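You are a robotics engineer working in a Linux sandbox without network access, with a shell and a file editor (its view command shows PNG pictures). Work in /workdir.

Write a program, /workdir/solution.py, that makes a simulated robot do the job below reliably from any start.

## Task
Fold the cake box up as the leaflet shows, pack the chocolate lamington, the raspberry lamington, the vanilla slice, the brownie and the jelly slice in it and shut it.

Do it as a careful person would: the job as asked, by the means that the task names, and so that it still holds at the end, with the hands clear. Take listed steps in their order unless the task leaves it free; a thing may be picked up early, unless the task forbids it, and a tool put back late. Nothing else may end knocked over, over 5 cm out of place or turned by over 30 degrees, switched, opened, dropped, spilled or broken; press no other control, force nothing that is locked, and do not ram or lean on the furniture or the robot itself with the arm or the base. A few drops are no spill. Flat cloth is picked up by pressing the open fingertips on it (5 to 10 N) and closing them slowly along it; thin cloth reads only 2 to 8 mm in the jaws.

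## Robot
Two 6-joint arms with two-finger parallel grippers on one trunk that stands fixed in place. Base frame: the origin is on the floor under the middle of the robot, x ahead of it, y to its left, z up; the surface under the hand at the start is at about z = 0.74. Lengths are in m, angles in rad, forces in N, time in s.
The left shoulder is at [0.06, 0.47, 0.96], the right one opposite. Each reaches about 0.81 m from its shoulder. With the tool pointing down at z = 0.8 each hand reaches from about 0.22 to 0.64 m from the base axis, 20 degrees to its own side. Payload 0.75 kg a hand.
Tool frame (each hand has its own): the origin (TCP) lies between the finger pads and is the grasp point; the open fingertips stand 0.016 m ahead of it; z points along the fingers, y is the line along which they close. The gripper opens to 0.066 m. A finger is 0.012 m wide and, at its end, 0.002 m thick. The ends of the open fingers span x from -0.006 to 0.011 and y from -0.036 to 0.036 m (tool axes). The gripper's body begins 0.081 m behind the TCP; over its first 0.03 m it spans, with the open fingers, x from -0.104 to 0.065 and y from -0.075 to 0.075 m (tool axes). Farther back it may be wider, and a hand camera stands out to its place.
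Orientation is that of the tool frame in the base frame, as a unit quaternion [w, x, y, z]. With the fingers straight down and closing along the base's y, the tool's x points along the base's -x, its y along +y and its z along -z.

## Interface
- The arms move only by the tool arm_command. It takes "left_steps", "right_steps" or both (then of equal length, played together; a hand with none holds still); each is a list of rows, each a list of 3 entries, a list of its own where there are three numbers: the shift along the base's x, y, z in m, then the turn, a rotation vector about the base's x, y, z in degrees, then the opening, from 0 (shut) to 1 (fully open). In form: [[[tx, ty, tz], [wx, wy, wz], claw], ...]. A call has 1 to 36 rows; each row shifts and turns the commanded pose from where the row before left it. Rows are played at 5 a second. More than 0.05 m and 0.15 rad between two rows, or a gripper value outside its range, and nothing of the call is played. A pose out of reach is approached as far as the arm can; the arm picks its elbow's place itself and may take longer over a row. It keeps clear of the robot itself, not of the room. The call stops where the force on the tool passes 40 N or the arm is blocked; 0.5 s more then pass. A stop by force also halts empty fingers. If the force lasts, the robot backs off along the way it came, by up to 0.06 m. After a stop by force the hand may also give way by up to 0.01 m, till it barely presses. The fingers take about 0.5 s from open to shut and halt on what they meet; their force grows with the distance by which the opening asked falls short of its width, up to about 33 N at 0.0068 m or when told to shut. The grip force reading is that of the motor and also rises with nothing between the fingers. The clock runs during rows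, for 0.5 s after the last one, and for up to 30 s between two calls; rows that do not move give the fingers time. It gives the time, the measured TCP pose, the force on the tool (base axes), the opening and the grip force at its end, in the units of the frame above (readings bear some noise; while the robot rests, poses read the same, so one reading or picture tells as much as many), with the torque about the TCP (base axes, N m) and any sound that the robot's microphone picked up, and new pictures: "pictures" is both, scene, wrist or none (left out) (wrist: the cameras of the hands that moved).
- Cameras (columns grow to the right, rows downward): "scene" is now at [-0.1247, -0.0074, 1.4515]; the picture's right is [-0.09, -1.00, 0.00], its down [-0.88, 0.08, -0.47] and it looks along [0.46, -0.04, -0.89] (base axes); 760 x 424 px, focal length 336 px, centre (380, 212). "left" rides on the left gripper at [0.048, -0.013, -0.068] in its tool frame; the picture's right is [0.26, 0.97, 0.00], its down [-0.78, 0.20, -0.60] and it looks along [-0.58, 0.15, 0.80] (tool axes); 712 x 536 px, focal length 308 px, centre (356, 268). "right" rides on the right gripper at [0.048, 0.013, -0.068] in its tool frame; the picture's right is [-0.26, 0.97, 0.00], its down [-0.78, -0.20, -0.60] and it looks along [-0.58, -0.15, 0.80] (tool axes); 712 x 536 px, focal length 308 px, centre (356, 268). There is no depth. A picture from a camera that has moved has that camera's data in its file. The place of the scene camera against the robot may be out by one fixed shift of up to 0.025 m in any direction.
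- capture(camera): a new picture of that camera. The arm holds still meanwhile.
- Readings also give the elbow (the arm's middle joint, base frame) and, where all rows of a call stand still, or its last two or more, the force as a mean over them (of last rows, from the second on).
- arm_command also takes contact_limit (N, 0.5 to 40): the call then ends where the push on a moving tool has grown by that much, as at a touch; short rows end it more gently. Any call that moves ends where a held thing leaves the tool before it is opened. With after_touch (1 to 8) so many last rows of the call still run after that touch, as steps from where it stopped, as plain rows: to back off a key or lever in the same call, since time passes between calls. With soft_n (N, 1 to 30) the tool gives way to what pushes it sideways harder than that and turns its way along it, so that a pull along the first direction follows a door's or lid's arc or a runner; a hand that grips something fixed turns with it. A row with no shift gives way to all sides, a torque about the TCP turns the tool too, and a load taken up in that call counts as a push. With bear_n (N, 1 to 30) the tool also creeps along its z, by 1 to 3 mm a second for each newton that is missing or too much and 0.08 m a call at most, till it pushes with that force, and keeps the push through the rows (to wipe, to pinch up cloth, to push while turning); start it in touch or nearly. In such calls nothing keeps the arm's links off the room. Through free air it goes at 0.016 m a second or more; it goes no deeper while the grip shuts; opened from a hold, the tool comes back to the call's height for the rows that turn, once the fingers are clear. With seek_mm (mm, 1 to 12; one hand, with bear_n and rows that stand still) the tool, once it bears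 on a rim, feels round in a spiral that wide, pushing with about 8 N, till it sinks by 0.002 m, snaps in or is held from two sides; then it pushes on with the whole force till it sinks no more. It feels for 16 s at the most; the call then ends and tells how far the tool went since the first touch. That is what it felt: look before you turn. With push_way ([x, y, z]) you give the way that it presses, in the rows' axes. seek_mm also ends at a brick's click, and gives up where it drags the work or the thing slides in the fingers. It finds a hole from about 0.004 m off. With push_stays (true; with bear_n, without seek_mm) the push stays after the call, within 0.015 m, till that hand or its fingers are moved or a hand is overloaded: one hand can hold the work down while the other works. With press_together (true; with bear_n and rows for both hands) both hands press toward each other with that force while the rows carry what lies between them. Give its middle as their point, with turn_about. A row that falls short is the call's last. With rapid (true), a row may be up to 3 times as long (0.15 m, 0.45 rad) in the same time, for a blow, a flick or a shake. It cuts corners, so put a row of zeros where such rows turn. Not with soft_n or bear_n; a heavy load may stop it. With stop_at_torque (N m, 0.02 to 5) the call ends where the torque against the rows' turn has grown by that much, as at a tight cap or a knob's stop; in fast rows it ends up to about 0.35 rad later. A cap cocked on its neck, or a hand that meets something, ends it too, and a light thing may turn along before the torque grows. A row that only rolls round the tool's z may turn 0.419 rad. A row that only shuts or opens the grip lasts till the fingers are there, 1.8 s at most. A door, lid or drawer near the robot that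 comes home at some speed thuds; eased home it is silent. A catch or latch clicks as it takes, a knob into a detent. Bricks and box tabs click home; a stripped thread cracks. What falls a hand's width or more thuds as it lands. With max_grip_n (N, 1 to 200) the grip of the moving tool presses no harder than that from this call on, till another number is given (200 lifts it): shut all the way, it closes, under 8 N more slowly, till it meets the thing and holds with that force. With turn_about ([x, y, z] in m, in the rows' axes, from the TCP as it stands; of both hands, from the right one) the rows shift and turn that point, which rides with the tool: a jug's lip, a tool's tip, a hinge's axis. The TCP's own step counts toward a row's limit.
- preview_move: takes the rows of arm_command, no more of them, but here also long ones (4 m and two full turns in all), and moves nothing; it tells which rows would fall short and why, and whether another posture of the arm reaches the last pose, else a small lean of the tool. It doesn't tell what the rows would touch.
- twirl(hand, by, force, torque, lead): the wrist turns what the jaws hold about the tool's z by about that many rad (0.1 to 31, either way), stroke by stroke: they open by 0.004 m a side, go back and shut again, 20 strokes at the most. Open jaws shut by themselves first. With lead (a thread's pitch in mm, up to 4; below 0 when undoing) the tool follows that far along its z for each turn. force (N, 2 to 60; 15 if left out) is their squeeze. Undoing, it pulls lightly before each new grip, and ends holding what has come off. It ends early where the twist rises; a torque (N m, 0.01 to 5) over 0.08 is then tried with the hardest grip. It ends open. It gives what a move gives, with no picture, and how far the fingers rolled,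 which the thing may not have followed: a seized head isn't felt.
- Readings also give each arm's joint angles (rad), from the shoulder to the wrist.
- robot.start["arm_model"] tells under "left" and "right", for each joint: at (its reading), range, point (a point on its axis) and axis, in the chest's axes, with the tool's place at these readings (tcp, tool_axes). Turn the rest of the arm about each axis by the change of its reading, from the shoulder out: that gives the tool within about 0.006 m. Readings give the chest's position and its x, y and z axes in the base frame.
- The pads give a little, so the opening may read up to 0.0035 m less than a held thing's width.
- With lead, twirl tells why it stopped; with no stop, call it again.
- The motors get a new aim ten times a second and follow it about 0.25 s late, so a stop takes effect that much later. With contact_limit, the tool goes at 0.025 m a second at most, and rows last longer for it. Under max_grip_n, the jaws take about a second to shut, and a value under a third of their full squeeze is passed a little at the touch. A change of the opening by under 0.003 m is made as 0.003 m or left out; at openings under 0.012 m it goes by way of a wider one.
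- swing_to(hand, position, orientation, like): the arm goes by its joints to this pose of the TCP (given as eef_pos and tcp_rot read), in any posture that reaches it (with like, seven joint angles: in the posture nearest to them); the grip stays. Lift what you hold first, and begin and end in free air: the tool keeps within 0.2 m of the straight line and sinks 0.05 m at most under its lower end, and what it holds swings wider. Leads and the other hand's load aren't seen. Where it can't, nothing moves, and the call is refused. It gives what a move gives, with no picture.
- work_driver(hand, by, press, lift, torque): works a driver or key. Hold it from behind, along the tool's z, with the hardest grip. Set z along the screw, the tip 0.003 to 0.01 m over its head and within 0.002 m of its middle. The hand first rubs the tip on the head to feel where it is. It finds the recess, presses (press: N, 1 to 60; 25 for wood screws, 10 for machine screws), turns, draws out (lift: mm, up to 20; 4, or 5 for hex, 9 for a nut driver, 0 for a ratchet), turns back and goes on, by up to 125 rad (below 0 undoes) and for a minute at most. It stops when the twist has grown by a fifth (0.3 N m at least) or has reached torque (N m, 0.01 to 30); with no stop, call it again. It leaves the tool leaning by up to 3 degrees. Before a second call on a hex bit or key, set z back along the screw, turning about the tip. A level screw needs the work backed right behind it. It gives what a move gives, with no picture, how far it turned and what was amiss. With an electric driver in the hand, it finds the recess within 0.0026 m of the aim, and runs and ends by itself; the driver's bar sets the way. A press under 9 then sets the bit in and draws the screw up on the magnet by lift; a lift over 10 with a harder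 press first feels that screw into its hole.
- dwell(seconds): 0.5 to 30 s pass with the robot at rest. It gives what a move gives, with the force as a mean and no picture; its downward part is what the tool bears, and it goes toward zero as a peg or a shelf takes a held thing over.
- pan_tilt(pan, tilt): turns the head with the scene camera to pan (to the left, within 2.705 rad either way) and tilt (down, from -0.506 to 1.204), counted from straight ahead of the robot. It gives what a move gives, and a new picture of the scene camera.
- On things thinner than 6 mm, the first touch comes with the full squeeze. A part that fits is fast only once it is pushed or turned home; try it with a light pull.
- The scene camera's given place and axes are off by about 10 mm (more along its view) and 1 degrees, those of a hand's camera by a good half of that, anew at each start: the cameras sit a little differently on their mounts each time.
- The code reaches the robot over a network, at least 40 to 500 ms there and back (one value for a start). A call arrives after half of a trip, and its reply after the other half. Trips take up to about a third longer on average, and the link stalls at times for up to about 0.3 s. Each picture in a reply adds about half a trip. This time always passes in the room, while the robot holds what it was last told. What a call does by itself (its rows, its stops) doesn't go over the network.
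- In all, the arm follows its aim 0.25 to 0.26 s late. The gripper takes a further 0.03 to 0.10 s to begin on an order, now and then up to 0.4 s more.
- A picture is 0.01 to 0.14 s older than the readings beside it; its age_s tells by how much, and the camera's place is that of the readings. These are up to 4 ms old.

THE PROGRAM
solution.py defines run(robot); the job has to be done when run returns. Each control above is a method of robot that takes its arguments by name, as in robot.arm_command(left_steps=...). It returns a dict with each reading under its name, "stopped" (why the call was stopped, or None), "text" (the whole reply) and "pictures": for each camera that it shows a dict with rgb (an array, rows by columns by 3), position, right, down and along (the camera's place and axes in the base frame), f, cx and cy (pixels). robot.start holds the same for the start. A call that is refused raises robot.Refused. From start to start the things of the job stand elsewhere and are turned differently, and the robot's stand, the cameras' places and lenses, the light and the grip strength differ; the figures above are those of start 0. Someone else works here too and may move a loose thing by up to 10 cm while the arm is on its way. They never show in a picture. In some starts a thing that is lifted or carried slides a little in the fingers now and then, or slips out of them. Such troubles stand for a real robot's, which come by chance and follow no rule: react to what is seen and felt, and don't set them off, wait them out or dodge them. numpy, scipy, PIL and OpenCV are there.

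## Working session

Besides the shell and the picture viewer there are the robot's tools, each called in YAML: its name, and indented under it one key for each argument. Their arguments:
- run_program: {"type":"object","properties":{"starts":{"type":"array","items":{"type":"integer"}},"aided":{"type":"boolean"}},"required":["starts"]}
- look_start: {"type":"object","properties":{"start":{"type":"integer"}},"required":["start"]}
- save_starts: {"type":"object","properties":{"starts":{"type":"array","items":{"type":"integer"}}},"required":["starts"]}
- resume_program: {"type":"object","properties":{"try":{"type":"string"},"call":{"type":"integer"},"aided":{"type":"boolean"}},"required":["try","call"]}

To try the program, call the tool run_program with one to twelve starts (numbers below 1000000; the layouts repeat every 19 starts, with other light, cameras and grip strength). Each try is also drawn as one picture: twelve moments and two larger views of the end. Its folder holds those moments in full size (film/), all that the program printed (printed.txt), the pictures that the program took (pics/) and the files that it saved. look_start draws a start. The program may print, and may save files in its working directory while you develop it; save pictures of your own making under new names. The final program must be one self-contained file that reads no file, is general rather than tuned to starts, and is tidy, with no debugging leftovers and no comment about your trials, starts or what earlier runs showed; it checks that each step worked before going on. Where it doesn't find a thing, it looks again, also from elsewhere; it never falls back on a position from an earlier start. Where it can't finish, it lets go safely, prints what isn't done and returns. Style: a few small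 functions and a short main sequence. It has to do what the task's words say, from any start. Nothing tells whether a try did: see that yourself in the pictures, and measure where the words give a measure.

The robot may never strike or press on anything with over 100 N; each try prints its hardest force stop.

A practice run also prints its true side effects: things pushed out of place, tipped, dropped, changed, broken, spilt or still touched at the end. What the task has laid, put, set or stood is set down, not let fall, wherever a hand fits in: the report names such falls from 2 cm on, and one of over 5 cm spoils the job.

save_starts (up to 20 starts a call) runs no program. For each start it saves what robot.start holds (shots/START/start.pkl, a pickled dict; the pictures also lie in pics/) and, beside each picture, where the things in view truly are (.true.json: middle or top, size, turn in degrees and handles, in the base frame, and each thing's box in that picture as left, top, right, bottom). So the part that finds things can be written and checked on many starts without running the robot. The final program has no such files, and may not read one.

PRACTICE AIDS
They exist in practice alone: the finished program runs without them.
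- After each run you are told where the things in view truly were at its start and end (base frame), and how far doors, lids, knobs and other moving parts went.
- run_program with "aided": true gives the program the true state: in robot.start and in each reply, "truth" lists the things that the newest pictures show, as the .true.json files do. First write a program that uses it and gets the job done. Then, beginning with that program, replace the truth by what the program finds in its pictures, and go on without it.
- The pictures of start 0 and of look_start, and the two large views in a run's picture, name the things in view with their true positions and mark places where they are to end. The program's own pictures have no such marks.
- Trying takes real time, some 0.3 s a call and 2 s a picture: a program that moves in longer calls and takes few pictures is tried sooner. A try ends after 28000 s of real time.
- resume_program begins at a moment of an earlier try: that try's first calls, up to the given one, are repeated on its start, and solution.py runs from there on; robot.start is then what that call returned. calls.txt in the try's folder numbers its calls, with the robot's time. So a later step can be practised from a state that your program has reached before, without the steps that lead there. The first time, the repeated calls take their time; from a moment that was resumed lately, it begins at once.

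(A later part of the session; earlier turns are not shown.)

run_program:
  starts: [13,2,39,42,43,46,49,54,55,44,38,45]
  aided: true

```text
start 13: the program ran to its end; ended at 1599 s after 786 calls; force stops 1, the hardest at 40 N; side effects: none; picture: runs/070_start13/film.png
truly, at the start (base frame, m): cake box middle [0.43, 0.323, 0.741], turned -15.0 degrees; chocolate lamington middle [0.491, -0.108, 0.764], turned 53.0 degrees; cake box inside top [0.43, 0.325, 0.743], turned -15.0 degrees; raspberry lamington middle [0.538, -0.046, 0.764], turned 53.0 degrees; vanilla slice middle [0.424, -0.056, 0.763], turned 53.0 degrees; brownie middle [0.47, 0.005, 0.762], turned 53.0 degrees; jelly slice middle [0.366, 0.017, 0.763], turned 53.0 degrees; cake box left side middle [0.315, 0.354, 0.741], turned to 0.0 degrees (shut 90.0, open 0.0); cake box front wall middle [0.398, 0.204, 0.741], turned to -0.0 degrees (shut 90.0, open 0.0); cake box left front ear middle [0.284, 0.236, 0.741], turned to -0.0 degrees (shut 90.0, open 0.0); cake box wall top middle [0.39, 0.175, 0.741], turned to -0.0 degrees (shut 90.0, open 0.0); cake box inner wall middle [0.382, 0.147, 0.741], turned to -0.0 degrees (shut 90.0, open 0.0); cake box back wall middle [0.461, 0.443, 0.741], turned to -0.0 degrees (shut 90.0, open 0.0); cake box right side middle [0.544, 0.293, 0.741], turned to 0.0 degrees (shut 90.0, open 0.0); cake box left back ear middle [0.347, 0.472, 0.741], turned to 0.0 degrees (shut 90.0, open 0.0); cake box right front ear middle [0.512, 0.175, 0.741], turned to -0.0 degrees (shut 90.0, open 0.0)
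truly, at the end (base frame, m): cake box middle [0.345, 0.238, 0.741], turned 7.0 degrees; chocolate lamington middle [0.315, 0.196, 0.757], turned 7.0 degrees; cake box inside top [0.345, 0.239, 0.743], turned 7.0 degrees; raspberry lamington middle [0.381, 0.198, 0.757], turned 8.0 degrees; vanilla slice middle [0.34, 0.266, 0.756], turned 6.0 degrees; brownie middle [0.385, 0.271, 0.755], turned -174.0 degrees; jelly slice middle [0.292, 0.254, 0.756], turned -173.0 degrees; cake box right back ear middle [0.395, 0.338, 0.768], turned to 89.6 degrees (shut 90.0, open 0.0); cake box back wall middle [0.333, 0.334, 0.768], turned to 89.7 degrees (shut 90.0, open 0.0); cake box lid middle [0.344, 0.243, 0.791], turned to 92.4 degrees (shut 90.0, open 0.0); cake box right side middle [0.436, 0.249, 0.768], turned to 89.5 degrees (shut 90.0, open 0.0)
truly, parts that move: cake box left side turns from 90 (shut) to 0 (open) degrees: 0 at the start, -0.1 to 142.4 on the way, 89.5 at the end; cake box front wall turns from 90 (shut) to 0 (open) degrees: -0 at the start, -0.1 to 91.6 on the way, 89.5 at the end; cake box left front ear turns from 90 (shut) to 0 (open) degrees: -0 at the start, -18.9 to 134.4 on the way, 89.6 at the end; cake box wall top turns from 90 (shut) to 0 (open) degrees: -0 at the start, -0 to 93.6 on the way, 88.1 at the end; cake box inner wall turns from 90 (shut) to 0 (open) degrees: -0 at the start, -0 to 108 on the way, 91.1 at the end; cake box back wall turns from 90 (shut) to 0 (open) degrees: -0 at the start, -3.5 to 90.5 on the way, 89.7 at the end; cake box right side turns from 90 (shut) to 0 (open) degrees: 0 at the start, -0.1 to 138.3 on the way, 89.5 at the end; cake box left back ear turns from 90 (shut) to 0 (open) degrees: 0 at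 the start, -17.4 to 143.4 on the way, 89.5 at the end
16:43:46
DONE
RS=90 LS=90 RFE=90 LFE=90 RBE=90 LBE=90 FW=90 WT=88 IW=91 BW=90 LID=92 FL=88 RW=100 LW=101 real 1954 cpu 72 calls 786

start 2: the program ran to its end; ended at 1586 s after 742 calls; force stops 0; side effects: none; picture: runs/070_start2/film.png
truly, at the start (base frame, m): cake box middle [0.405, 0.266, 0.741], turned 23.0 degrees; chocolate lamington middle [0.429, -0.068, 0.764], turned -156.0 degrees; cake box inside top [0.405, 0.267, 0.743], turned 23.0 degrees; raspberry lamington middle [0.359, -0.1, 0.764], turned -156.0 degrees; vanilla slice middle [0.464, -0.146, 0.763], turned -156.0 degrees; brownie middle [0.394, -0.177, 0.762], turned -156.0 degrees; jelly slice middle [0.48, -0.237, 0.763], turned -156.0 degrees; cake box left side middle [0.296, 0.22, 0.741], turned to 0.0 degrees (shut 90.0, open 0.0); cake box left front ear middle [0.344, 0.107, 0.741], turned to -0.0 degrees (shut 90.0, open 0.0); cake box front wall middle [0.453, 0.152, 0.741], turned to -0.0 degrees (shut 90.0, open 0.0); cake box wall top middle [0.464, 0.124, 0.741], turned to -0.0 degrees (shut 90.0, open 0.0); cake box inner wall middle [0.476, 0.097, 0.741], turned to -0.0 degrees (shut 90.0, open 0.0); cake box left back ear middle [0.249, 0.333, 0.741], turned to 0.0 degrees (shut 90.0, open 0.0); cake box back wall middle [0.358, 0.379, 0.741], turned to -0.0 degrees (shut 90.0, open 0.0); cake box right side middle [0.514, 0.311, 0.741], turned to 0.0 degrees (shut 90.0, open 0.0); cake box right front ear middle [0.562, 0.198, 0.741], turned to -0.0 degrees (shut 90.0, open 0.0)
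truly, at the end (base frame, m): cake box middle [0.343, 0.118, 0.741], turned 6.0 degrees; chocolate lamington middle [0.307, 0.075, 0.757], turned 5.0 degrees; cake box inside top [0.343, 0.12, 0.743], turned 6.0 degrees; raspberry lamington middle [0.378, 0.086, 0.757], turned 6.0 degrees; vanilla slice middle [0.344, 0.147, 0.756], turned 9.0 degrees; brownie middle [0.389, 0.153, 0.755], turned 6.0 degrees; cake board middle [0.429, -0.161, 0.745], turned -156.0 degrees
truly, parts that move: cake box left side turns from 90 (shut) to 0 (open) degrees: 0 at the start, -0.1 to 141.3 on the way, 89.5 at the end; cake box left front ear turns from 90 (shut) to 0 (open) degrees: -0 at the start, -16 to 134.5 on the way, 89.6 at the end; cake box front wall turns from 90 (shut) to 0 (open) degrees: -0 at the start, -1.3 to 92.3 on the way, 89.5 at the end; cake box wall top turns from 90 (shut) to 0 (open) degrees: -0 at the start, -0 to 86.6 on the way, 85.7 at the end; cake box inner wall turns from 90 (shut) to 0 (open) degrees: -0 at the start, -0 to 108.2 on the way, 93.5 at the end; cake box left back ear turns from 90 (shut) to 0 (open) degrees: 0 at the start, -13.8 to 137.9 on the way, 89.5 at the end; cake box back wall turns from 90 (shut) to 0 (open) degrees: -0 at the start, -4.6 to 90.5 on the way, 87.9 at the end; cake box right side turns from 90 (shut) to 0 (open) degrees: 0 at the start, 0 to 139.7 on the way, 89.5 at the end
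16:43:09
DONE
RS=90 LS=90 RFE=90 LFE=90 RBE=90 LBE=90 FW=90 WT=86 IW=94 BW=88 LID=93 FL=86 RW=100 LW=100 real 1992 cpu 62 calls 742

start 39: the program ran to its end; ended at 1363 s after 751 calls; force stops 1, the hardest at 40 N; side effects: none; picture: runs/070_start39/film.png
truly, at the start (base frame, m): cake box middle [0.421, 0.373, 0.741], turned 8.0 degrees; chocolate lamington middle [0.385, -0.116, 0.764], turned -11.0 degrees; cake box inside top [0.42, 0.375, 0.743], turned 8.0 degrees; raspberry lamington middle [0.46, -0.13, 0.764], turned -11.0 degrees; vanilla slice middle [0.4, -0.032, 0.763], turned -11.0 degrees; brownie middle [0.476, -0.047, 0.762], turned -11.0 degrees; jelly slice middle [0.439, 0.052, 0.763], turned -11.0 degrees; cake box front wall middle [0.438, 0.251, 0.741], turned to -0.0 degrees (shut 90.0, open 0.0); cake box wall top middle [0.442, 0.222, 0.741], turned to -0.0 degrees (shut 90.0, open 0.0); cake board middle [0.438, -0.039, 0.745], turned -11.0 degrees; cake box left front ear middle [0.321, 0.235, 0.741], turned to -0.0 degrees (shut 90.0, open 0.0); cake box inner wall middle [0.447, 0.193, 0.741], turned to -0.0 degrees (shut 90.0, open 0.0); cake box left side middle [0.304, 0.357, 0.741], turned to 0.0 degrees (shut 90.0, open 0.0); cake box right front ear middle [0.555, 0.269, 0.741], turned to -0.0 degrees (shut 90.0, open 0.0); cake box right side middle [0.538, 0.39, 0.741], turned to 0.0 degrees (shut 90.0, open 0.0); cake box back wall middle [0.403, 0.495, 0.741], turned to -0.0 degrees (shut 90.0, open 0.0)
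truly, at the end (base frame, m): cake box middle [0.382, 0.222, 0.741], turned -9.0 degrees; chocolate lamington middle [0.342, 0.185, 0.757], turned -9.0 degrees; cake box inside top [0.382, 0.223, 0.743], turned -9.0 degrees; raspberry lamington middle [0.405, 0.184, 0.757], turned -9.0 degrees; vanilla slice middle [0.383, 0.251, 0.756], turned -8.0 degrees; brownie middle [0.434, 0.242, 0.755], turned -8.0 degrees; jelly slice middle [0.336, 0.256, 0.756], turned -8.0 degrees; cake box back wall middle [0.396, 0.318, 0.768], turned to 87.8 degrees (shut 90.0, open 0.0); cake box right back ear middle [0.457, 0.305, 0.768], turned to 89.5 degrees (shut 90.0, open 0.0); cake box lid middle [0.383, 0.229, 0.792], turned to 93.9 degrees (shut 90.0, open 0.0); cake box left lid wing middle [0.3, 0.238, 0.771], turned to 101.1 degrees (shut 90.0, open 0.0); cake box left side middle [0.291, 0.236, 0.768], turned to 89.7 degrees (shut 90.0, open 0.0)
truly, parts that move: cake box front wall turns from 90 (shut) to 0 (open) degrees: -0 at the start, -0.1 to 92 on the way, 89.5 at the end; cake box wall top turns from 90 (shut) to 0 (open) degrees: -0 at the start, -0 to 96.5 on the way, 90.8 at the end; cake box left front ear turns from 90 (shut) to 0 (open) degrees: -0 at the start, -17.7 to 134.8 on the way, 89.6 at the end; cake box inner wall turns from 90 (shut) to 0 (open) degrees: -0 at the start, -0 to 108.4 on the way, 88.5 at the end; cake box left side turns from 90 (shut) to 0 (open) degrees: 0 at the start, -0.1 to 142.1 on the way, 89.7 at the end; cake box right front ear turns from 90 (shut) to 0 (open) degrees: -0 at the start, -18.5 to 130.2 on the way, 89.6 at the end; cake box right side turns from 90 (shut) to 0 (open) degrees: 0 at the start, -0.3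 to 142.4 on the way, 89.7 at the end; cake box back wall turns from 90 (shut) to 0 (open) degrees: -0 at the start, -2.9 to 90.5 on the way, 87.8 at the end
16:43:47
DONE
RS=90 LS=90 RFE=90 LFE=90 RBE=90 LBE=90 FW=90 WT=91 IW=88 BW=88 LID=94 FL=86 RW=100 LW=101 real 1701 cpu 71 calls 751

start 42: the program ran to its end; ended at 1301 s after 716 calls; force stops 0; side effects: none; picture: runs/070_start42/film.png
truly, at the start (base frame, m): cake box middle [0.328, 0.269, 0.741], turned 0.0 degrees; chocolate lamington middle [0.514, -0.019, 0.764], turned 176.0 degrees; cake box inside top [0.328, 0.271, 0.743], turned 0.0 degrees; raspberry lamington middle [0.437, -0.014, 0.764], turned 176.0 degrees; vanilla slice middle [0.508, -0.104, 0.763], turned 176.0 degrees; brownie middle [0.431, -0.099, 0.762], turned 176.0 degrees; jelly slice middle [0.478, -0.192, 0.763], turned 176.0 degrees; cake board middle [0.47, -0.101, 0.745], turned 176.0 degrees; cake box right side middle [0.446, 0.269, 0.741], turned to 0.0 degrees (shut 90.0, open 0.0); cake box right front ear middle [0.446, 0.146, 0.741], turned to -0.0 degrees (shut 90.0, open 0.0); cake box front wall middle [0.328, 0.146, 0.741], turned to -0.0 degrees (shut 90.0, open 0.0); leaflet middle [0.649, 0.306, 0.873], turned -96.0 degrees; cake box right back ear middle [0.446, 0.392, 0.741], turned to 0.0 degrees (shut 90.0, open 0.0); cake box wall top middle [0.328, 0.116, 0.741], turned to -0.0 degrees (shut 90.0, open 0.0); cake box back wall middle [0.328, 0.392, 0.741], turned to -0.0 degrees (shut 90.0, open 0.0); cake box inner wall middle [0.328, 0.086, 0.741], turned to -0.0 degrees (shut 90.0, open 0.0)
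truly, at the end (base frame, m): cake box middle [0.365, 0.229, 0.741], turned 1.0 degrees; chocolate lamington middle [0.331, 0.189, 0.757], turned 1.0 degrees; cake box inside top [0.365, 0.23, 0.743], turned 1.0 degrees; raspberry lamington middle [0.395, 0.192, 0.757], turned 2.0 degrees; vanilla slice middle [0.367, 0.263, 0.756], turned 0.0 degrees; brownie middle [0.41, 0.261, 0.755], turned 1.0 degrees; jelly slice middle [0.316, 0.257, 0.756], turned 1.0 degrees; cake box back wall middle [0.363, 0.325, 0.768], turned to 89.8 degrees (shut 90.0, open 0.0); cake box right back ear middle [0.426, 0.323, 0.768], turned to 89.6 degrees (shut 90.0, open 0.0); cake box lid middle [0.365, 0.234, 0.793], turned to 90.9 degrees (shut 90.0, open 0.0); cake box left lid wing middle [0.282, 0.229, 0.773], turned to 100.0 degrees (shut 90.0, open 0.0)
truly, parts that move: cake box right side turns from 90 (shut) to 0 (open) degrees: 0 at the start, 0 to 143 on the way, 89.3 at the end; cake box right front ear turns from 90 (shut) to 0 (open) degrees: -0 at the start, -16.7 to 134.8 on the way, 89.6 at the end; cake box front wall turns from 90 (shut) to 0 (open) degrees: -0 at the start, -0 to 92.2 on the way, 89.5 at the end; cake box right back ear turns from 90 (shut) to 0 (open) degrees: 0 at the start, -14.8 to 143.9 on the way, 89.6 at the end; cake box wall top turns from 90 (shut) to 0 (open) degrees: -0 at the start, -0 to 96.7 on the way, 89.4 at the end; cake box back wall turns from 90 (shut) to 0 (open) degrees: -0 at the start, -3.4 to 90.5 on the way, 89.8 at the end; cake box inner wall turns from 90 (shut) to 0 (open) degrees: -0 at the start, -0 to 108.4 on the way, 89.9 at the end; cake box left side turns from 90 (shut) to 0 (open) degrees: 0 at the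 start, -0.1 to 141.1 on the way, 89.3 at the end
16:43:10
DONE
RS=89 LS=89 RFE=90 LFE=90 RBE=90 LBE=89 FW=90 WT=89 IW=90 BW=90 LID=91 FL=89 RW=101 LW=100 real 1723 cpu 69 calls 716

start 43: the program ran to its end; ended at 1416 s after 783 calls; force stops 0; side effects: none; picture: runs/070_start43/film.png
truly, at the start (base frame, m): cake box middle [0.461, 0.304, 0.741], turned -14.0 degrees; chocolate lamington middle [0.418, -0.237, 0.764], turned 27.0 degrees; cake box inside top [0.461, 0.306, 0.743], turned -14.0 degrees; raspberry lamington middle [0.486, -0.202, 0.764], turned 27.0 degrees; vanilla slice middle [0.379, -0.162, 0.763], turned 27.0 degrees; brownie middle [0.447, -0.126, 0.762], turned 27.0 degrees; jelly slice middle [0.358, -0.071, 0.763], turned 27.0 degrees; cake board middle [0.413, -0.144, 0.745], turned 27.0 degrees; cake box left front ear middle [0.316, 0.215, 0.741], turned to -0.0 degrees (shut 90.0, open 0.0); cake box inner wall middle [0.416, 0.128, 0.741], turned to -0.0 degrees (shut 90.0, open 0.0); cake box wall top middle [0.423, 0.156, 0.741], turned to -0.0 degrees (shut 90.0, open 0.0); cake box front wall middle [0.43, 0.185, 0.741], turned to -0.0 degrees (shut 90.0, open 0.0); cake box left side middle [0.347, 0.334, 0.741], turned to 0.0 degrees (shut 90.0, open 0.0); cake box right front ear middle [0.545, 0.156, 0.741], turned to -0.0 degrees (shut 90.0, open 0.0); cake box right side middle [0.575, 0.275, 0.741], turned to 0.0 degrees (shut 90.0, open 0.0); cake box left back ear middle [0.377, 0.453, 0.741], turned to 0.0 degrees (shut 90.0, open 0.0)
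truly, at the end (base frame, m): cake box middle [0.332, 0.147, 0.741], turned 0.0 degrees; chocolate lamington middle [0.297, 0.118, 0.757], turned 179.0 degrees; cake box inside top [0.332, 0.149, 0.743], turned 0.0 degrees; vanilla slice middle [0.34, 0.181, 0.756], turned -168.0 degrees; brownie middle [0.383, 0.175, 0.755], turned -180.0 degrees; jelly slice middle [0.282, 0.178, 0.756], turned -180.0 degrees; cake board middle [0.413, -0.144, 0.745], turned 27.0 degrees; cake box back wall middle [0.333, 0.245, 0.768], turned to 87.9 degrees (shut 90.0, open 0.0); cake box left back ear middle [0.27, 0.241, 0.768], turned to 89.6 degrees (shut 90.0, open 0.0)
truly, parts that move: cake box left front ear turns from 90 (shut) to 0 (open) degrees: -0 at the start, -13.2 to 138.3 on the way, 89.6 at the end; cake box inner wall turns from 90 (shut) to 0 (open) degrees: -0 at the start, -0 to 108.8 on the way, 89.2 at the end; cake box wall top turns from 90 (shut) to 0 (open) degrees: -0 at the start, -0 to 97 on the way, 90 at the end; cake box front wall turns from 90 (shut) to 0 (open) degrees: -0 at the start, -0 to 91.5 on the way, 89.5 at the end; cake box left side turns from 90 (shut) to 0 (open) degrees: 0 at the start, -0.6 to 141 on the way, 89.5 at the end; cake box right front ear turns from 90 (shut) to 0 (open) degrees: -0 at the start, -19.2 to 131.2 on the way, 89.6 at the end; cake box right side turns from 90 (shut) to 0 (open) degrees: 0 at the start, -0.1 to 144.2 on the way, 89.5 at the end; cake box left back ear turns from 90 (shut) to 0 (open) degrees: 0 at the start, -15.1 to 140 on the way, 89.6 at the end
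16:43:27
DONE
RS=90 LS=90 RFE=90 LFE=90 RBE=90 LBE=90 FW=90 WT=90 IW=89 BW=88 LID=94 FL=86 RW=100 LW=99 real 1861 cpu 63 calls 783

start 46: the program ran to its end; ended at 1431 s after 822 calls; force stops 1, the hardest at 60 N; side effects: none; picture: runs/070_start46/film.png
truly, at the start (base frame, m): cake box middle [0.381, 0.265, 0.741], turned -4.0 degrees; chocolate lamington middle [0.304, -0.041, 0.764], turned -103.0 degrees; cake box inside top [0.381, 0.266, 0.743], turned -4.0 degrees; raspberry lamington middle [0.286, -0.116, 0.764], turned -103.0 degrees; vanilla slice middle [0.387, -0.06, 0.763], turned -103.0 degrees; brownie middle [0.369, -0.135, 0.762], turned -103.0 degrees; jelly slice middle [0.469, -0.104, 0.763], turned -103.0 degrees; cake box front wall middle [0.371, 0.142, 0.741], turned to -0.0 degrees (shut 90.0, open 0.0); cake box wall top middle [0.369, 0.112, 0.741], turned to -0.0 degrees (shut 90.0, open 0.0); cake box inner wall middle [0.367, 0.082, 0.741], turned to -0.0 degrees (shut 90.0, open 0.0); cake box right front ear middle [0.489, 0.133, 0.741], turned to -0.0 degrees (shut 90.0, open 0.0); cake box left front ear middle [0.253, 0.151, 0.741], turned to -0.0 degrees (shut 90.0, open 0.0); cake box right side middle [0.498, 0.255, 0.741], turned to 0.0 degrees (shut 90.0, open 0.0); cake box left side middle [0.263, 0.274, 0.741], turned to 0.0 degrees (shut 90.0, open 0.0); cake box back wall middle [0.39, 0.387, 0.741], turned to -0.0 degrees (shut 90.0, open 0.0); cake board middle [0.378, -0.097, 0.745], turned -103.0 degrees
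truly, at the end (base frame, m): cake box middle [0.36, 0.14, 0.741], turned 16.0 degrees; chocolate lamington middle [0.337, 0.091, 0.757], turned -164.0 degrees; cake box inside top [0.36, 0.141, 0.743], turned 16.0 degrees; raspberry lamington middle [0.403, 0.115, 0.757], turned -164.0 degrees; vanilla slice middle [0.352, 0.167, 0.756], turned -164.0 degrees; brownie middle [0.403, 0.179, 0.755], turned -163.0 degrees; jelly slice middle [0.303, 0.152, 0.756], turned -165.0 degrees; cake box right back ear middle [0.395, 0.247, 0.768], turned to 89.5 degrees (shut 90.0, open 0.0); cake box back wall middle [0.334, 0.234, 0.768], turned to 87.8 degrees (shut 90.0, open 0.0)
truly, parts that move: cake box front wall turns from 90 (shut) to 0 (open) degrees: -0 at the start, -0 to 92.4 on the way, 89.5 at the end; cake box wall top turns from 90 (shut) to 0 (open) degrees: -0 at the start, -0 to 96.7 on the way, 90.7 at the end; cake box inner wall turns from 90 (shut) to 0 (open) degrees: -0 at the start, -0 to 108.6 on the way, 88.5 at the end; cake box right front ear turns from 90 (shut) to 0 (open) degrees: -0 at the start, -17.6 to 130.5 on the way, 89.6 at the end; cake box left front ear turns from 90 (shut) to 0 (open) degrees: -0 at the start, -14.7 to 132.4 on the way, 89.6 at the end; cake box right side turns from 90 (shut) to 0 (open) degrees: 0 at the start, 0 to 143.5 on the way, 89.5 at the end; cake box left side turns from 90 (shut) to 0 (open) degrees: 0 at the start, 0 to 140.8 on the way, 89.5 at the end; cake box back wall turns from 90 (shut) to 0 (open) degrees: -0 at the start, -3.1 to 90.5 on the way, 87.8 at the end
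16:43:47
DONE
RS=90 LS=90 RFE=90 LFE=90 RBE=90 LBE=89 FW=90 WT=91 IW=88 BW=88 LID=94 FL=86 RW=100 LW=101 real 1849 cpu 73 calls 822

start 49: the program ran to its end; ended at 536 s after 286 calls; force stops 0; side effects: none; picture: runs/070_start49/film.png
truly, at the start (base frame, m): cake box middle [0.4, 0.2, 0.741], turned -11.0 degrees; chocolate lamington middle [0.451, -0.136, 0.764], turned -54.0 degrees; cake box inside top [0.401, 0.202, 0.743], turned -11.0 degrees; raspberry lamington middle [0.496, -0.199, 0.764], turned -54.0 degrees; vanilla slice middle [0.519, -0.086, 0.763], turned -54.0 degrees; brownie middle [0.565, -0.149, 0.762], turned -54.0 degrees; jelly slice middle [0.606, -0.052, 0.763], turned -54.0 degrees; cake board middle [0.542, -0.117, 0.745], turned -54.0 degrees; cake box inner wall middle [0.366, 0.021, 0.741], turned to -0.0 degrees (shut 90.0, open 0.0); cake box wall top middle [0.371, 0.05, 0.741], turned to -0.0 degrees (shut 90.0, open 0.0); cake box front wall middle [0.377, 0.079, 0.741], turned to -0.0 degrees (shut 90.0, open 0.0); cake box right front ear middle [0.493, 0.057, 0.741], turned to -0.0 degrees (shut 90.0, open 0.0); cake box left front ear middle [0.261, 0.102, 0.741], turned to -0.0 degrees (shut 90.0, open 0.0); cake box left side middle [0.284, 0.222, 0.741], turned to 0.0 degrees (shut 90.0, open 0.0); cake box left back ear middle [0.308, 0.343, 0.741], turned to 0.0 degrees (shut 90.0, open 0.0); cake box right side middle [0.516, 0.177, 0.741], turned to 0.0 degrees (shut 90.0, open 0.0)
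truly, at the end (base frame, m): cake box middle [0.387, 0.381, 0.742], turned 2.0 degrees; chocolate lamington middle [0.451, -0.136, 0.764], turned -54.0 degrees; cake box inside top [0.386, 0.383, 0.743], turned 2.0 degrees; raspberry lamington middle [0.496, -0.199, 0.764], turned -54.0 degrees; vanilla slice middle [0.519, -0.086, 0.763], turned -54.0 degrees; brownie middle [0.565, -0.149, 0.762], turned -54.0 degrees; jelly slice middle [0.606, -0.052, 0.763], turned -54.0 degrees; cake box inner wall middle [0.391, 0.277, 0.801], turned to 63.1 degrees (shut 90.0, open 0.0); cake box wall top middle [0.391, 0.253, 0.787], turned to 41.3 degrees (shut 90.0, open 0.0); cake box front wall middle [0.391, 0.268, 0.763], turned to 52.9 degrees (shut 90.0, open 0.0); cake box left front ear middle [0.325, 0.282, 0.771], turned to 82.6 degrees (shut 90.0, open 0.0); cake box right side middle [0.48, 0.385, 0.768], turned to 84.7 degrees (shut 90.0, open 0.0); cake box left side middle [0.292, 0.377, 0.768], turned to 83.6 degrees (shut 90.0, open 0.0); cake box back wall middle [0.382, 0.504, 0.741], turned to -0.0 degrees (shut 90.0, open 0.0); cake box right back ear middle [0.476, 0.507, 0.768], turned to -0.9 degrees (shut 90.0, open 0.0); cake box left back ear middle [0.287, 0.5, 0.768], turned to -1.0 degrees (shut 90.0, open 0.0)
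truly, parts that move: cake box inner wall turns from 90 (shut) to 0 (open) degrees: -0 at the start, -0 to 109.1 on the way, 63.1 at the end; cake box wall top turns from 90 (shut) to 0 (open) degrees: -0 at the start, -0 to 73.5 on the way, 41.3 at the end; cake box front wall turns from 90 (shut) to 0 (open) degrees: -0 at the start, -0 to 92.5 on the way, 52.9 at the end; cake box right front ear turns from 90 (shut) to 0 (open) degrees: -0 at the start, -16.9 to 132.1 on the way, 83.5 at the end; cake box left front ear turns from 90 (shut) to 0 (open) degrees: -0 at the start, -12.5 to 134.4 on the way, 82.6 at the end; cake box left side turns from 90 (shut) to 0 (open) degrees: 0 at the start, -0.1 to 139.8 on the way, 83.6 at the end; cake box left back ear turns from 90 (shut) to 0 (open) degrees: 0 at the start, -10.6 to 1.1 on the way, -1 at the end; cake box right side turns from 90 (shut) to 0 (open) degrees: 0 at the start, -0.1 to 141.7 on the way, 84.7 at the end
16:43:28
FAILED the front wall has sprung out of its slots
RS=85 LS=84 RFE=84 LFE=83 FW=53 WT=41 IW=63 real 682 cpu 18 calls 286

start 54: the program ran to its end; ended at 1323 s after 763 calls; force stops 2, the hardest at 40 N; side effects: none; picture: runs/070_start54/film.png
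truly, at the start (base frame, m): cake box middle [0.343, 0.17, 0.741], turned 9.0 degrees; chocolate lamington middle [0.384, -0.314, 0.764], turned -17.0 degrees; cake box inside top [0.343, 0.171, 0.743], turned 9.0 degrees; raspberry lamington middle [0.458, -0.336, 0.764], turned -17.0 degrees; vanilla slice middle [0.408, -0.232, 0.763], turned -17.0 degrees; brownie middle [0.482, -0.255, 0.762], turned -17.0 degrees; jelly slice middle [0.456, -0.153, 0.763], turned -17.0 degrees; cake box front wall middle [0.363, 0.048, 0.741], turned to -0.0 degrees (shut 90.0, open 0.0); cake box wall top middle [0.368, 0.018, 0.741], turned to -0.0 degrees (shut 90.0, open 0.0); cake box inner wall middle [0.372, -0.011, 0.741], turned to -0.0 degrees (shut 90.0, open 0.0); cake box left front ear middle [0.246, 0.03, 0.741], turned to -0.0 degrees (shut 90.0, open 0.0); cake box right front ear middle [0.479, 0.068, 0.741], turned to -0.0 degrees (shut 90.0, open 0.0); cake board middle [0.445, -0.243, 0.745], turned -17.0 degrees; cake box left side middle [0.227, 0.151, 0.741], turned to 0.0 degrees (shut 90.0, open 0.0); cake box right side middle [0.46, 0.189, 0.741], turned to 0.0 degrees (shut 90.0, open 0.0); cake box back wall middle [0.324, 0.291, 0.741], turned to -0.0 degrees (shut 90.0, open 0.0)
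truly, at the end (base frame, m): cake box middle [0.354, 0.062, 0.741], turned -10.0 degrees; cake box inside top [0.355, 0.064, 0.743], turned -10.0 degrees; cake board middle [0.445, -0.243, 0.745], turned -17.0 degrees; potted basil middle [0.757, 0.661, 0.88], turned -111.0 degrees
truly, parts that move: cake box front wall turns from 90 (shut) to 0 (open) degrees: -0 at the start, -0.1 to 92.3 on the way, 89.5 at the end; cake box wall top turns from 90 (shut) to 0 (open) degrees: -0 at the start, -0 to 91.8 on the way, 87.6 at the end; cake box inner wall turns from 90 (shut) to 0 (open) degrees: -0 at the start, -0 to 108.7 on the way, 91.6 at the end; cake box left front ear turns from 90 (shut) to 0 (open) degrees: -0 at the start, -15.9 to 134.2 on the way, 89.6 at the end; cake box right front ear turns from 90 (shut) to 0 (open) degrees: -0 at the start, -10 to 131.2 on the way, 89.6 at the end; cake box left side turns from 90 (shut) to 0 (open) degrees: 0 at the start, -0.1 to 141.1 on the way, 89.5 at the end; cake box right side turns from 90 (shut) to 0 (open) degrees: 0 at the start, 0 to 138.7 on the way, 89.5 at the end; cake box back wall turns from 90 (shut) to 0 (open) degrees: -0 at the start, -2.9 to 90.5 on the way, 87.8 at the end
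16:43:26
DONE
RS=90 LS=90 RFE=90 LFE=90 RBE=90 LBE=90 FW=90 WT=88 IW=92 BW=88 LID=94 FL=86 RW=100 LW=100 real 1732 cpu 49 calls 763

start 55: the program ran to its end; ended at 1053 s after 506 calls; force stops 1, the hardest at 40 N; side effects: none; picture: runs/070_start55/film.png
truly, at the start (base frame, m): cake box middle [0.415, 0.272, 0.741], turned -11.0 degrees; chocolate lamington middle [0.443, -0.066, 0.764], turned -164.0 degrees; cake box inside top [0.415, 0.274, 0.743], turned -11.0 degrees; raspberry lamington middle [0.369, -0.087, 0.764], turned -164.0 degrees; vanilla slice middle [0.466, -0.147, 0.763], turned -164.0 degrees; brownie middle [0.392, -0.169, 0.762], turned -164.0 degrees; jelly slice middle [0.469, -0.24, 0.763], turned -164.0 degrees; cake box front wall middle [0.39, 0.151, 0.741], turned to -0.0 degrees (shut 90.0, open 0.0); cake box wall top middle [0.385, 0.122, 0.741], turned to -0.0 degrees (shut 90.0, open 0.0); cake box left front ear middle [0.275, 0.175, 0.741], turned to -0.0 degrees (shut 90.0, open 0.0); cake box left side middle [0.299, 0.296, 0.741], turned to 0.0 degrees (shut 90.0, open 0.0); cake box inner wall middle [0.379, 0.093, 0.741], turned to -0.0 degrees (shut 90.0, open 0.0); cake box right front ear middle [0.506, 0.129, 0.741], turned to -0.0 degrees (shut 90.0, open 0.0); cake box right side middle [0.531, 0.249, 0.741], turned to 0.0 degrees (shut 90.0, open 0.0); cake box back wall middle [0.439, 0.393, 0.741], turned to -0.0 degrees (shut 90.0, open 0.0); cake box left back ear middle [0.323, 0.416, 0.741], turned to 0.0 degrees (shut 90.0, open 0.0)
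truly, at the end (base frame, m): cake box middle [0.336, 0.127, 0.741], turned 8.0 degrees; chocolate lamington middle [0.425, -0.09, 0.764], turned -165.0 degrees; cake box inside top [0.336, 0.129, 0.743], turned 8.0 degrees; raspberry lamington middle [0.369, -0.087, 0.764], turned -164.0 degrees; vanilla slice middle [0.466, -0.147, 0.763], turned -164.0 degrees; brownie middle [0.392, -0.169, 0.762], turned -164.0 degrees; jelly slice middle [0.469, -0.24, 0.763], turned -164.0 degrees; cake box lid flap middle [0.293, 0.444, 0.856], turned to 50.5 degrees (shut 90.0, open 0.0); cake box right lid wing middle [0.389, 0.361, 0.819], turned to 100.0 degrees (shut 90.0, open 0.0); cake box lid middle [0.305, 0.355, 0.799], turned to -1.1 degrees (shut 90.0, open 0.0); cake box left lid wing middle [0.223, 0.339, 0.819], turned to 99.9 degrees (shut 90.0, open 0.0); cake board middle [0.43, -0.158, 0.745], turned -164.0 degrees; cake box back wall middle [0.32, 0.247, 0.752], turned to 24.0 degrees (shut 90.0, open 0.0)
truly, parts that move: cake box front wall turns from 90 (shut) to 0 (open) degrees: -0 at the start, -0 to 91.6 on the way, 89.5 at the end; cake box wall top turns from 90 (shut) to 0 (open) degrees: -0 at the start, -0 to 97.1 on the way, 91.5 at the end; cake box left front ear turns from 90 (shut) to 0 (open) degrees: -0 at the start, -12.7 to 136.4 on the way, 89.6 at the end; cake box left side turns from 90 (shut) to 0 (open) degrees: 0 at the start, -0.1 to 139.9 on the way, 89.3 at the end; cake box inner wall turns from 90 (shut) to 0 (open) degrees: -0 at the start, -0 to 107.9 on the way, 87.8 at the end; cake box right front ear turns from 90 (shut) to 0 (open) degrees: -0 at the start, -17.4 to 132.1 on the way, 89.6 at the end; cake box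 right side turns from 90 (shut) to 0 (open) degrees: 0 at the start, -0.1 to 142 on the way, 90.2 at the end; cake box back wall turns from 90 (shut) to 0 (open) degrees: -0 at the start, -2.8 to 89.3 on the way, 24 at the end
16:43:47
FAILED the chocolate lamington is not packed
RS=90 LS=89 RFE=90 LFE=90 RBE=85 LBE=83 FW=90 WT=92 IW=88 BW=24 FL=50 RW=100 LW=100 real 1370 cpu 61 calls 506

start 44: the program ran to its end; ended at 1627 s after 786 calls; force stops 1, the hardest at 40 N; side effects: none; picture: runs/070_start44/film.png
truly, at the start (base frame, m): cake box middle [0.478, 0.206, 0.741], turned -12.0 degrees; chocolate lamington middle [0.371, -0.081, 0.764], turned -116.0 degrees; cake box inside top [0.478, 0.208, 0.743], turned -12.0 degrees; raspberry lamington middle [0.337, -0.15, 0.764], turned -116.0 degrees; vanilla slice middle [0.447, -0.118, 0.763], turned -116.0 degrees; brownie middle [0.414, -0.187, 0.762], turned -116.0 degrees; jelly slice middle [0.518, -0.178, 0.763], turned -116.0 degrees; cake box left front ear middle [0.337, 0.111, 0.741], turned to -0.0 degrees (shut 90.0, open 0.0); cake box front wall middle [0.452, 0.086, 0.741], turned to -0.0 degrees (shut 90.0, open 0.0); cake box wall top middle [0.446, 0.056, 0.741], turned to -0.0 degrees (shut 90.0, open 0.0); cake box inner wall middle [0.44, 0.028, 0.741], turned to -0.0 degrees (shut 90.0, open 0.0); cake box left side middle [0.362, 0.231, 0.741], turned to 0.0 degrees (shut 90.0, open 0.0); cake board middle [0.431, -0.152, 0.745], turned -116.0 degrees; cake box right front ear middle [0.568, 0.061, 0.741], turned to -0.0 degrees (shut 90.0, open 0.0); cake box left back ear middle [0.388, 0.351, 0.741], turned to 0.0 degrees (shut 90.0, open 0.0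); cake box right side middle [0.594, 0.181, 0.741], turned to 0.0 degrees (shut 90.0, open 0.0)
truly, at the end (base frame, m): cake box middle [0.348, 0.116, 0.741], turned 6.0 degrees; chocolate lamington middle [0.315, 0.072, 0.757], turned 6.0 degrees; cake box inside top [0.347, 0.118, 0.743], turned 6.0 degrees; raspberry lamington middle [0.384, 0.084, 0.757], turned 6.0 degrees; vanilla slice middle [0.347, 0.149, 0.756], turned 12.0 degrees; brownie middle [0.392, 0.151, 0.755], turned 6.0 degrees; cake board middle [0.431, -0.152, 0.745], turned -116.0 degrees
truly, parts that move: cake box left front ear turns from 90 (shut) to 0 (open) degrees: -0 at the start, -10.5 to 134.8 on the way, 89.6 at the end; cake box front wall turns from 90 (shut) to 0 (open) degrees: -0 at the start, -0.8 to 92.2 on the way, 89.5 at the end; cake box wall top turns from 90 (shut) to 0 (open) degrees: -0 at the start, -0.7 to 91.7 on the way, 89.1 at the end; cake box inner wall turns from 90 (shut) to 0 (open) degrees: -0 at the start, -0 to 108 on the way, 90.1 at the end; cake box left side turns from 90 (shut) to 0 (open) degrees: 0 at the start, -0.2 to 140.3 on the way, 89.3 at the end; cake box right front ear turns from 90 (shut) to 0 (open) degrees: -0 at the start, -7.7 to 130.4 on the way, 89.6 at the end; cake box left back ear turns from 90 (shut) to 0 (open) degrees: 0 at the start, -9 to 138.9 on the way, 89.4 at the end; cake box right side turns from 90 (shut) to 0 (open) degrees: 0 at the start, 0 to 137.9 on the way, 89.3 at the end
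16:43:10
DONE
RS=89 LS=89 RFE=90 LFE=90 RBE=90 LBE=89 FW=90 WT=89 IW=90 BW=90 LID=91 FL=89 RW=101 LW=100 real 2020 cpu 62 calls 786

start 38: the program ran to its end; ended at 17 s after 10 calls; force stops 0; side effects: none; picture: runs/070_start38/film.png
truly, at the start (base frame, m): cake box middle [0.381, 0.274, 0.741], turned 20.0 degrees; chocolate lamington middle [0.316, -0.028, 0.764], turned -70.0 degrees; cake box inside top [0.38, 0.276, 0.743], turned 20.0 degrees; raspberry lamington middle [0.343, -0.1, 0.764], turned -70.0 degrees; vanilla slice middle [0.396, 0.002, 0.763], turned -70.0 degrees; brownie middle [0.423, -0.07, 0.762], turned -70.0 degrees; jelly slice middle [0.488, 0.012, 0.763], turned -70.0 degrees; cake box left side middle [0.27, 0.233, 0.741], turned to 0.0 degrees (shut 90.0, open 0.0); cake box front wall middle [0.423, 0.158, 0.741], turned to -0.0 degrees (shut 90.0, open 0.0); cake box left front ear middle [0.312, 0.118, 0.741], turned to -0.0 degrees (shut 90.0, open 0.0); cake box wall top middle [0.434, 0.13, 0.741], turned to -0.0 degrees (shut 90.0, open 0.0); cake box inner wall middle [0.444, 0.103, 0.741], turned to -0.0 degrees (shut 90.0, open 0.0); cake box back wall middle [0.339, 0.39, 0.741], turned to -0.0 degrees (shut 90.0, open 0.0); cake box right side middle [0.492, 0.315, 0.741], turned to 0.0 degrees (shut 90.0, open 0.0); cake box left back ear middle [0.228, 0.349, 0.741], turned to 0.0 degrees (shut 90.0, open 0.0); cake box right front ear middle [0.534, 0.199, 0.741], turned to -0.0 degrees (shut 90.0, open 0.0)
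truly, at the end (base frame, m): cake box middle [0.381, 0.274, 0.741], turned 20.0 degrees; chocolate lamington middle [0.316, -0.028, 0.764], turned -70.0 degrees; cake box inside top [0.38, 0.276, 0.743], turned 20.0 degrees; raspberry lamington middle [0.343, -0.1, 0.764], turned -70.0 degrees; vanilla slice middle [0.396, 0.002, 0.763], turned -70.0 degrees; brownie middle [0.423, -0.07, 0.762], turned -70.0 degrees; jelly slice middle [0.488, 0.012, 0.763], turned -70.0 degrees; cake box right lid wing middle [0.398, 0.541, 0.741], turned to 0.0 degrees (shut 90.0, open 0.0); cake box lid flap middle [0.259, 0.607, 0.741], turned to 0.0 degrees (shut 90.0, open 0.0); cake box lid middle [0.298, 0.501, 0.741], turned to 0.0 degrees (shut 90.0, open 0.0); cake box left lid wing middle [0.196, 0.467, 0.741], turned to 0.0 degrees (shut 90.0, open 0.0); cake box right back ear middle [0.45, 0.43, 0.741], turned to 0.0 degrees (shut 90.0, open 0.0); cake box back wall middle [0.339, 0.39, 0.741], turned to -0.0 degrees (shut 90.0, open 0.0); cake box left back ear middle [0.228, 0.349, 0.741], turned to 0.0 degrees (shut 90.0, open 0.0); cake box right side middle [0.492, 0.315, 0.741], turned to 0.0 degrees (shut 90.0, open 0.0)
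truly, parts that move: cake box left side turns from 90 (shut) to 0 (open) degrees: 0 at the start, 0 to 0 on the way, 0 at the end; cake box front wall turns from 90 (shut) to 0 (open) degrees: -0 at the start, -0 to -0 on the way, -0 at the end; cake box left front ear turns from 90 (shut) to 0 (open) degrees: -0 at the start, -0 to -0 on the way, -0 at the end; cake box wall top turns from 90 (shut) to 0 (open) degrees: -0 at the start, -0 to -0 on the way, -0 at the end; cake box inner wall turns from 90 (shut) to 0 (open) degrees: -0 at the start, -0 to -0 on the way, -0 at the end; cake box back wall turns from 90 (shut) to 0 (open) degrees: -0 at the start, -0 to -0 on the way, -0 at the end; cake box right side turns from 90 (shut) to 0 (open) degrees: 0 at the start, 0 to 0 on the way, 0 at the end; cake box left back ear turns from 90 (shut) to 0 (open) degrees: 0 at the start, 0 to 0 on the way, 0 at the end
16:43:28
FAILED the box or the board is not to be seen
 real 17 cpu 1 calls 10

start 45: the program ran to its end; ended at 1258 s after 721 calls; force stops 0; side effects: none; picture: runs/070_start45/film.png
truly, at the start (base frame, m): cake box middle [0.422, 0.206, 0.741], turned 18.0 degrees; chocolate lamington middle [0.419, -0.337, 0.764], turned -10.0 degrees; cake box inside top [0.422, 0.208, 0.743], turned 18.0 degrees; raspberry lamington middle [0.495, -0.35, 0.764], turned -10.0 degrees; vanilla slice middle [0.434, -0.253, 0.763], turned -10.0 degrees; brownie middle [0.51, -0.267, 0.762], turned -10.0 degrees; jelly slice middle [0.472, -0.169, 0.763], turned -10.0 degrees; cake box left front ear middle [0.347, 0.054, 0.741], turned to -0.0 degrees (shut 90.0, open 0.0); cake box left side middle [0.31, 0.17, 0.741], turned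 to 0.0 degrees (shut 90.0, open 0.0); cake box front wall middle [0.459, 0.089, 0.741], turned to -0.0 degrees (shut 90.0, open 0.0); cake box wall top middle [0.469, 0.06, 0.741], turned to -0.0 degrees (shut 90.0, open 0.0); cake box inner wall middle [0.477, 0.032, 0.741], turned to -0.0 degrees (shut 90.0, open 0.0); cake box left back ear middle [0.273, 0.287, 0.741], turned to 0.0 degrees (shut 90.0, open 0.0); cake box right front ear middle [0.572, 0.125, 0.741], turned to -0.0 degrees (shut 90.0, open 0.0); cake box back wall middle [0.385, 0.324, 0.741], turned to -0.0 degrees (shut 90.0, open 0.0); cake board middle [0.471, -0.26, 0.745], turned -10.0 degrees
truly, at the end (base frame, m): cake box middle [0.348, 0.054, 0.741], turned -8.0 degrees; cake box inside top [0.348, 0.056, 0.743], turned -8.0 degrees; cake board middle [0.471, -0.26, 0.745], turned -10.0 degrees
truly, parts that move: cake box left front ear turns from 90 (shut) to 0 (open) degrees: -0 at the start, -11.3 to 136.3 on the way, 89.6 at the end; cake box left side turns from 90 (shut) to 0 (open) degrees: 0 at the start, 0 to 139.2 on the way, 89.4 at the end; cake box front wall turns from 90 (shut) to 0 (open) degrees: -0 at the start, -0.2 to 92.2 on the way, 89.5 at the end; cake box wall top turns from 90 (shut) to 0 (open) degrees: -0 at the start, -0 to 84.9 on the way, 83.8 at the end; cake box inner wall turns from 90 (shut) to 0 (open) degrees: -0 at the start, -0 to 107.5 on the way, 95.3 at the end; cake box left back ear turns from 90 (shut) to 0 (open) degrees: 0 at the start, -9.4 to 138.7 on the way, 89.5 at the end; cake box right front ear turns from 90 (shut) to 0 (open) degrees: -0 at the start, -14.5 to 132.6 on the way, 89.6 at the end; cake box back wall turns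 from 90 (shut) to 0 (open) degrees: -0 at the start, -3.1 to 90.5 on the way, 87.7 at the end
16:43:10
DONE
RS=89 LS=89 RFE=90 LFE=90 RBE=90 LBE=90 FW=90 WT=84 IW=95 BW=88 LID=93 FL=87 RW=100 LW=100 real 1613 cpu 47 calls 721
```

```bash
cd /workdir
cat runs/070_start38/log.txt; ls runs/070_start38 runs/070_start38/pics; tail -c 3500 runs/070_start55/log.txt
```

```text
STEP locate () 1
 <4 s0.74 b-313,14 y50> <6 s0.85 b-360,-271 y49> <8 s0.86 b-603,-249 y17> <10 s0.82 b-291,-662 y50>runs/070_start38:
calls.txt
film
film.png
log.txt
looks.pkl
pics
printed.txt
see_004_scene.jpg
see_006_scene.jpg
see_008_scene.jpg
see_010_scene.jpg
solution.py
states.pkl
views.pkl

runs/070_start38/pics:
000_left.json
000_left.png
000_right.json
000_right.png
000_scene.json
000_scene.png
001_scene.json
001_scene.png
005_scene.json
005_scene.png
006_scene.json
006_scene.png
007_scene.json
007_scene.png
008_scene.json
008_scene.png
009_scene.json
009_scene.png
010_scene.json
010_scene.png
011_scene.json
011_scene.png
,335,8 w38 g0 F1,1,7 b-4,4,30 y0 LID=1 FL=23) [424](-1,337,4 w31 g0 F3,1,3 b-4,-0,33 y0 FL=35)  [425] stopped in row 2 (left hand): the force on the tool passed its limit at 40 N (the readings are from after the stop); the
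 [425](5,-1,5 w2 g27 F-2,2,7 b-3,11,33 y0 BW=21 FL=76) [427](9,3,10 w2 g28 F-2,5,2 b-10,12,31 y-1 LID=-1 FL=58) [428](-3,317,109 w2 g27 F6,3,-2 b-8,8,1 y0 BW=26)judge 1177:51 1182:53 1178:49 864:17 862:-4
 <432 s0.98 l0.98 b-3,3 y1 RBE=85~85 LBE=83~84 WT=92~79 IW=88~101 BW=26~28 LID=-2~-4 FL=51~53 RW=100~98>
STEP fold_flap ('left lid wing',) 432
arrange [383.  338.6] -> [415. 330.] -8 [(1, 20)]
 <434 s0.98 b-3,3 y1 WT=92~79 IW=88~101> <435 l0.93 b-3,3 y1 WT=92~79 IW=88~101>shove  [442](116,-37,33 w2 g27 F-7,4,6 b25,-9,-1 y-15 FL=51) <445 s0.97 b-3,2 y1 WT=92~79 IW=88~101> <446 l0.98 b-3,2 y1 WT=92~79 IW=88~101>arranged [-3.6  0.4  0.   0.   0.   0.3]
 <448 s0.97 b-3,2 y1 WT=92~79 IW=88~101> <449 l0.91 b-2,2 y0 WT=92~79 IW=88~101>curl  [455](-92,241,55 w66 g0 F-1,-0,-4 b-2,2,-1 y0 ) [456](-87,252,23 w66 g0 F-2,-3,3 b-2,3,13 y0 BW=22) [457](-87,254,18 w54 g0 F-7,-9,21 b-3,4,17 y0 ) [458](-89,255,14 w45 g0 F-5,-4,20 b3,6,38 y0 BW=20 LW=3) [459](-90,255,10 w38 g2 F-4,-6,19 b4,6,37 y0 LW=19) [460](-92,255,6 w33 g2 F-4,-6,15 b4,6,32 y0 LW=35) [461](-8,-2,11 w2 g27 F6,3,3 b1,9,32 y-1 LW=126) [463](6,-1,13 w2 g27 F-3,-3,-3 b-8,6,28 y-1 LID=-3 LW=66) [464](-83,259,10 w61 g0 F-5,-5,9 b-6,7,30 y0 BW=18 LID=-0) [466](-82,260,8 w60 g0 F-1,-1,27 b-6,7,30 y0 )11.4  [467](-59,259,9 w17 g0 F-3,-2,22 b-6,7,30 y0 LW=160) [468](-52,263,8 w37 g4 F-5,0,21 b-6,7,30 y0 LW=172) [470](-72,259,13 w52 g0 F8,4,2 b-2,7,30 y0 LW=104) [472](-82,238,81 w2 g14 F6,3,-4 b-1,2,1 y-1 BW=27 LW=100)judge 1169:105 886:73 848:66 801:61 657:22 685:0
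 <476 s0.97 l0.99 b-2,2 y-1 RBE=85~86 LBE=83~83 WT=92~79 IW=88~101 BW=25~28 LID=-1~-4 FL=50~52 RW=100~98 LW=100~105>
STEP make_ready () 476
 <478 s0.97 b-2,2 y-0 WT=92~79 IW=88~101 LW=100~105>arrange [411.9 330.5] -> [340. 120.] 8 [0, 45]
 <480 s0.97 b-2,2 y-0 WT=92~79 IW=88~101 FL=50~54 LW=100~105> <481 l0.96 b-3,3 y-0 WT=92~79 IW=88~101 FL=50~55 LW=100~105>shove  [487](45,-191,34 w2 g27 F-6,5,4 b-49,-211,-1 y16 BW=24) <490 s0.98 b-4,-1 y0 WT=92~79 IW=88~101 FL=50~55 LW=100~105> <491 l0.98 b-4,-0 y0 WT=92~79 IW=88~101 FL=50~54 LW=100~105>arranged [-0.1  7.9  0.   0.   0.  -0.3]

STEP pack ('chocolate lamington',) 491
pack chocolate lamington right (270, -12) 0 4.6 True  <494 r0.99 b-3,0 y0 WT=92~79 IW=88~101 LW=100~105> <501 s0.98 b-3,1 y0 WT=92~79 IW=88~101 LW=100~105>
STEP pack ('chocolate lamington',) 501
pack chocolate lamington right (0, 35) 90 -0.9 True  <502 s0.98 b-3,0 y0 WT=92~79 IW=88~101 LW=100~105>arrange [339.1 127.2] -> [339.1 127.2] 8 [0, 45]

STEP pack ('chocolate lamington',) 502
pack chocolate lamington right (0, 35) 90 -0.7 True  <503 s0.98 b-3,0 y0 WT=92~79 IW=88~101 LW=100~105>arrange [339.2 127.1] -> [339.2 127.1] 8 [0, 45]

STEP pack ('chocolate lamington',) 503
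pack chocolate lamington right (0, 35) 90 -1.2 True  <504 s0.98 b-3,0 y0 WT=92~79 IW=88~101 LW=100~105>arrange [339.3 127.1] -> [339.3 127.1] 8 [0, 45]

STEP pack ('chocolate lamington',) 504
pack chocolate lamington right (180, 35) -90 -1.0 True  <505 s0.98 b-3,0 y0 WT=92~79 IW=88~101 LW=100~105>arrange [339.3 127. ] -> [339.3 127. ] 8 [0, 45]

STEP pack ('chocolate lamington',) 505
pack chocolate lamington right (0, 35) 90 -0.8 True  <506 s0.98 b-3,0 y0 WT=92~79 IW=88~101 LW=100~105>arrange [339.3 127. ] -> [339.3 127. ] 8 [0, 45]
```

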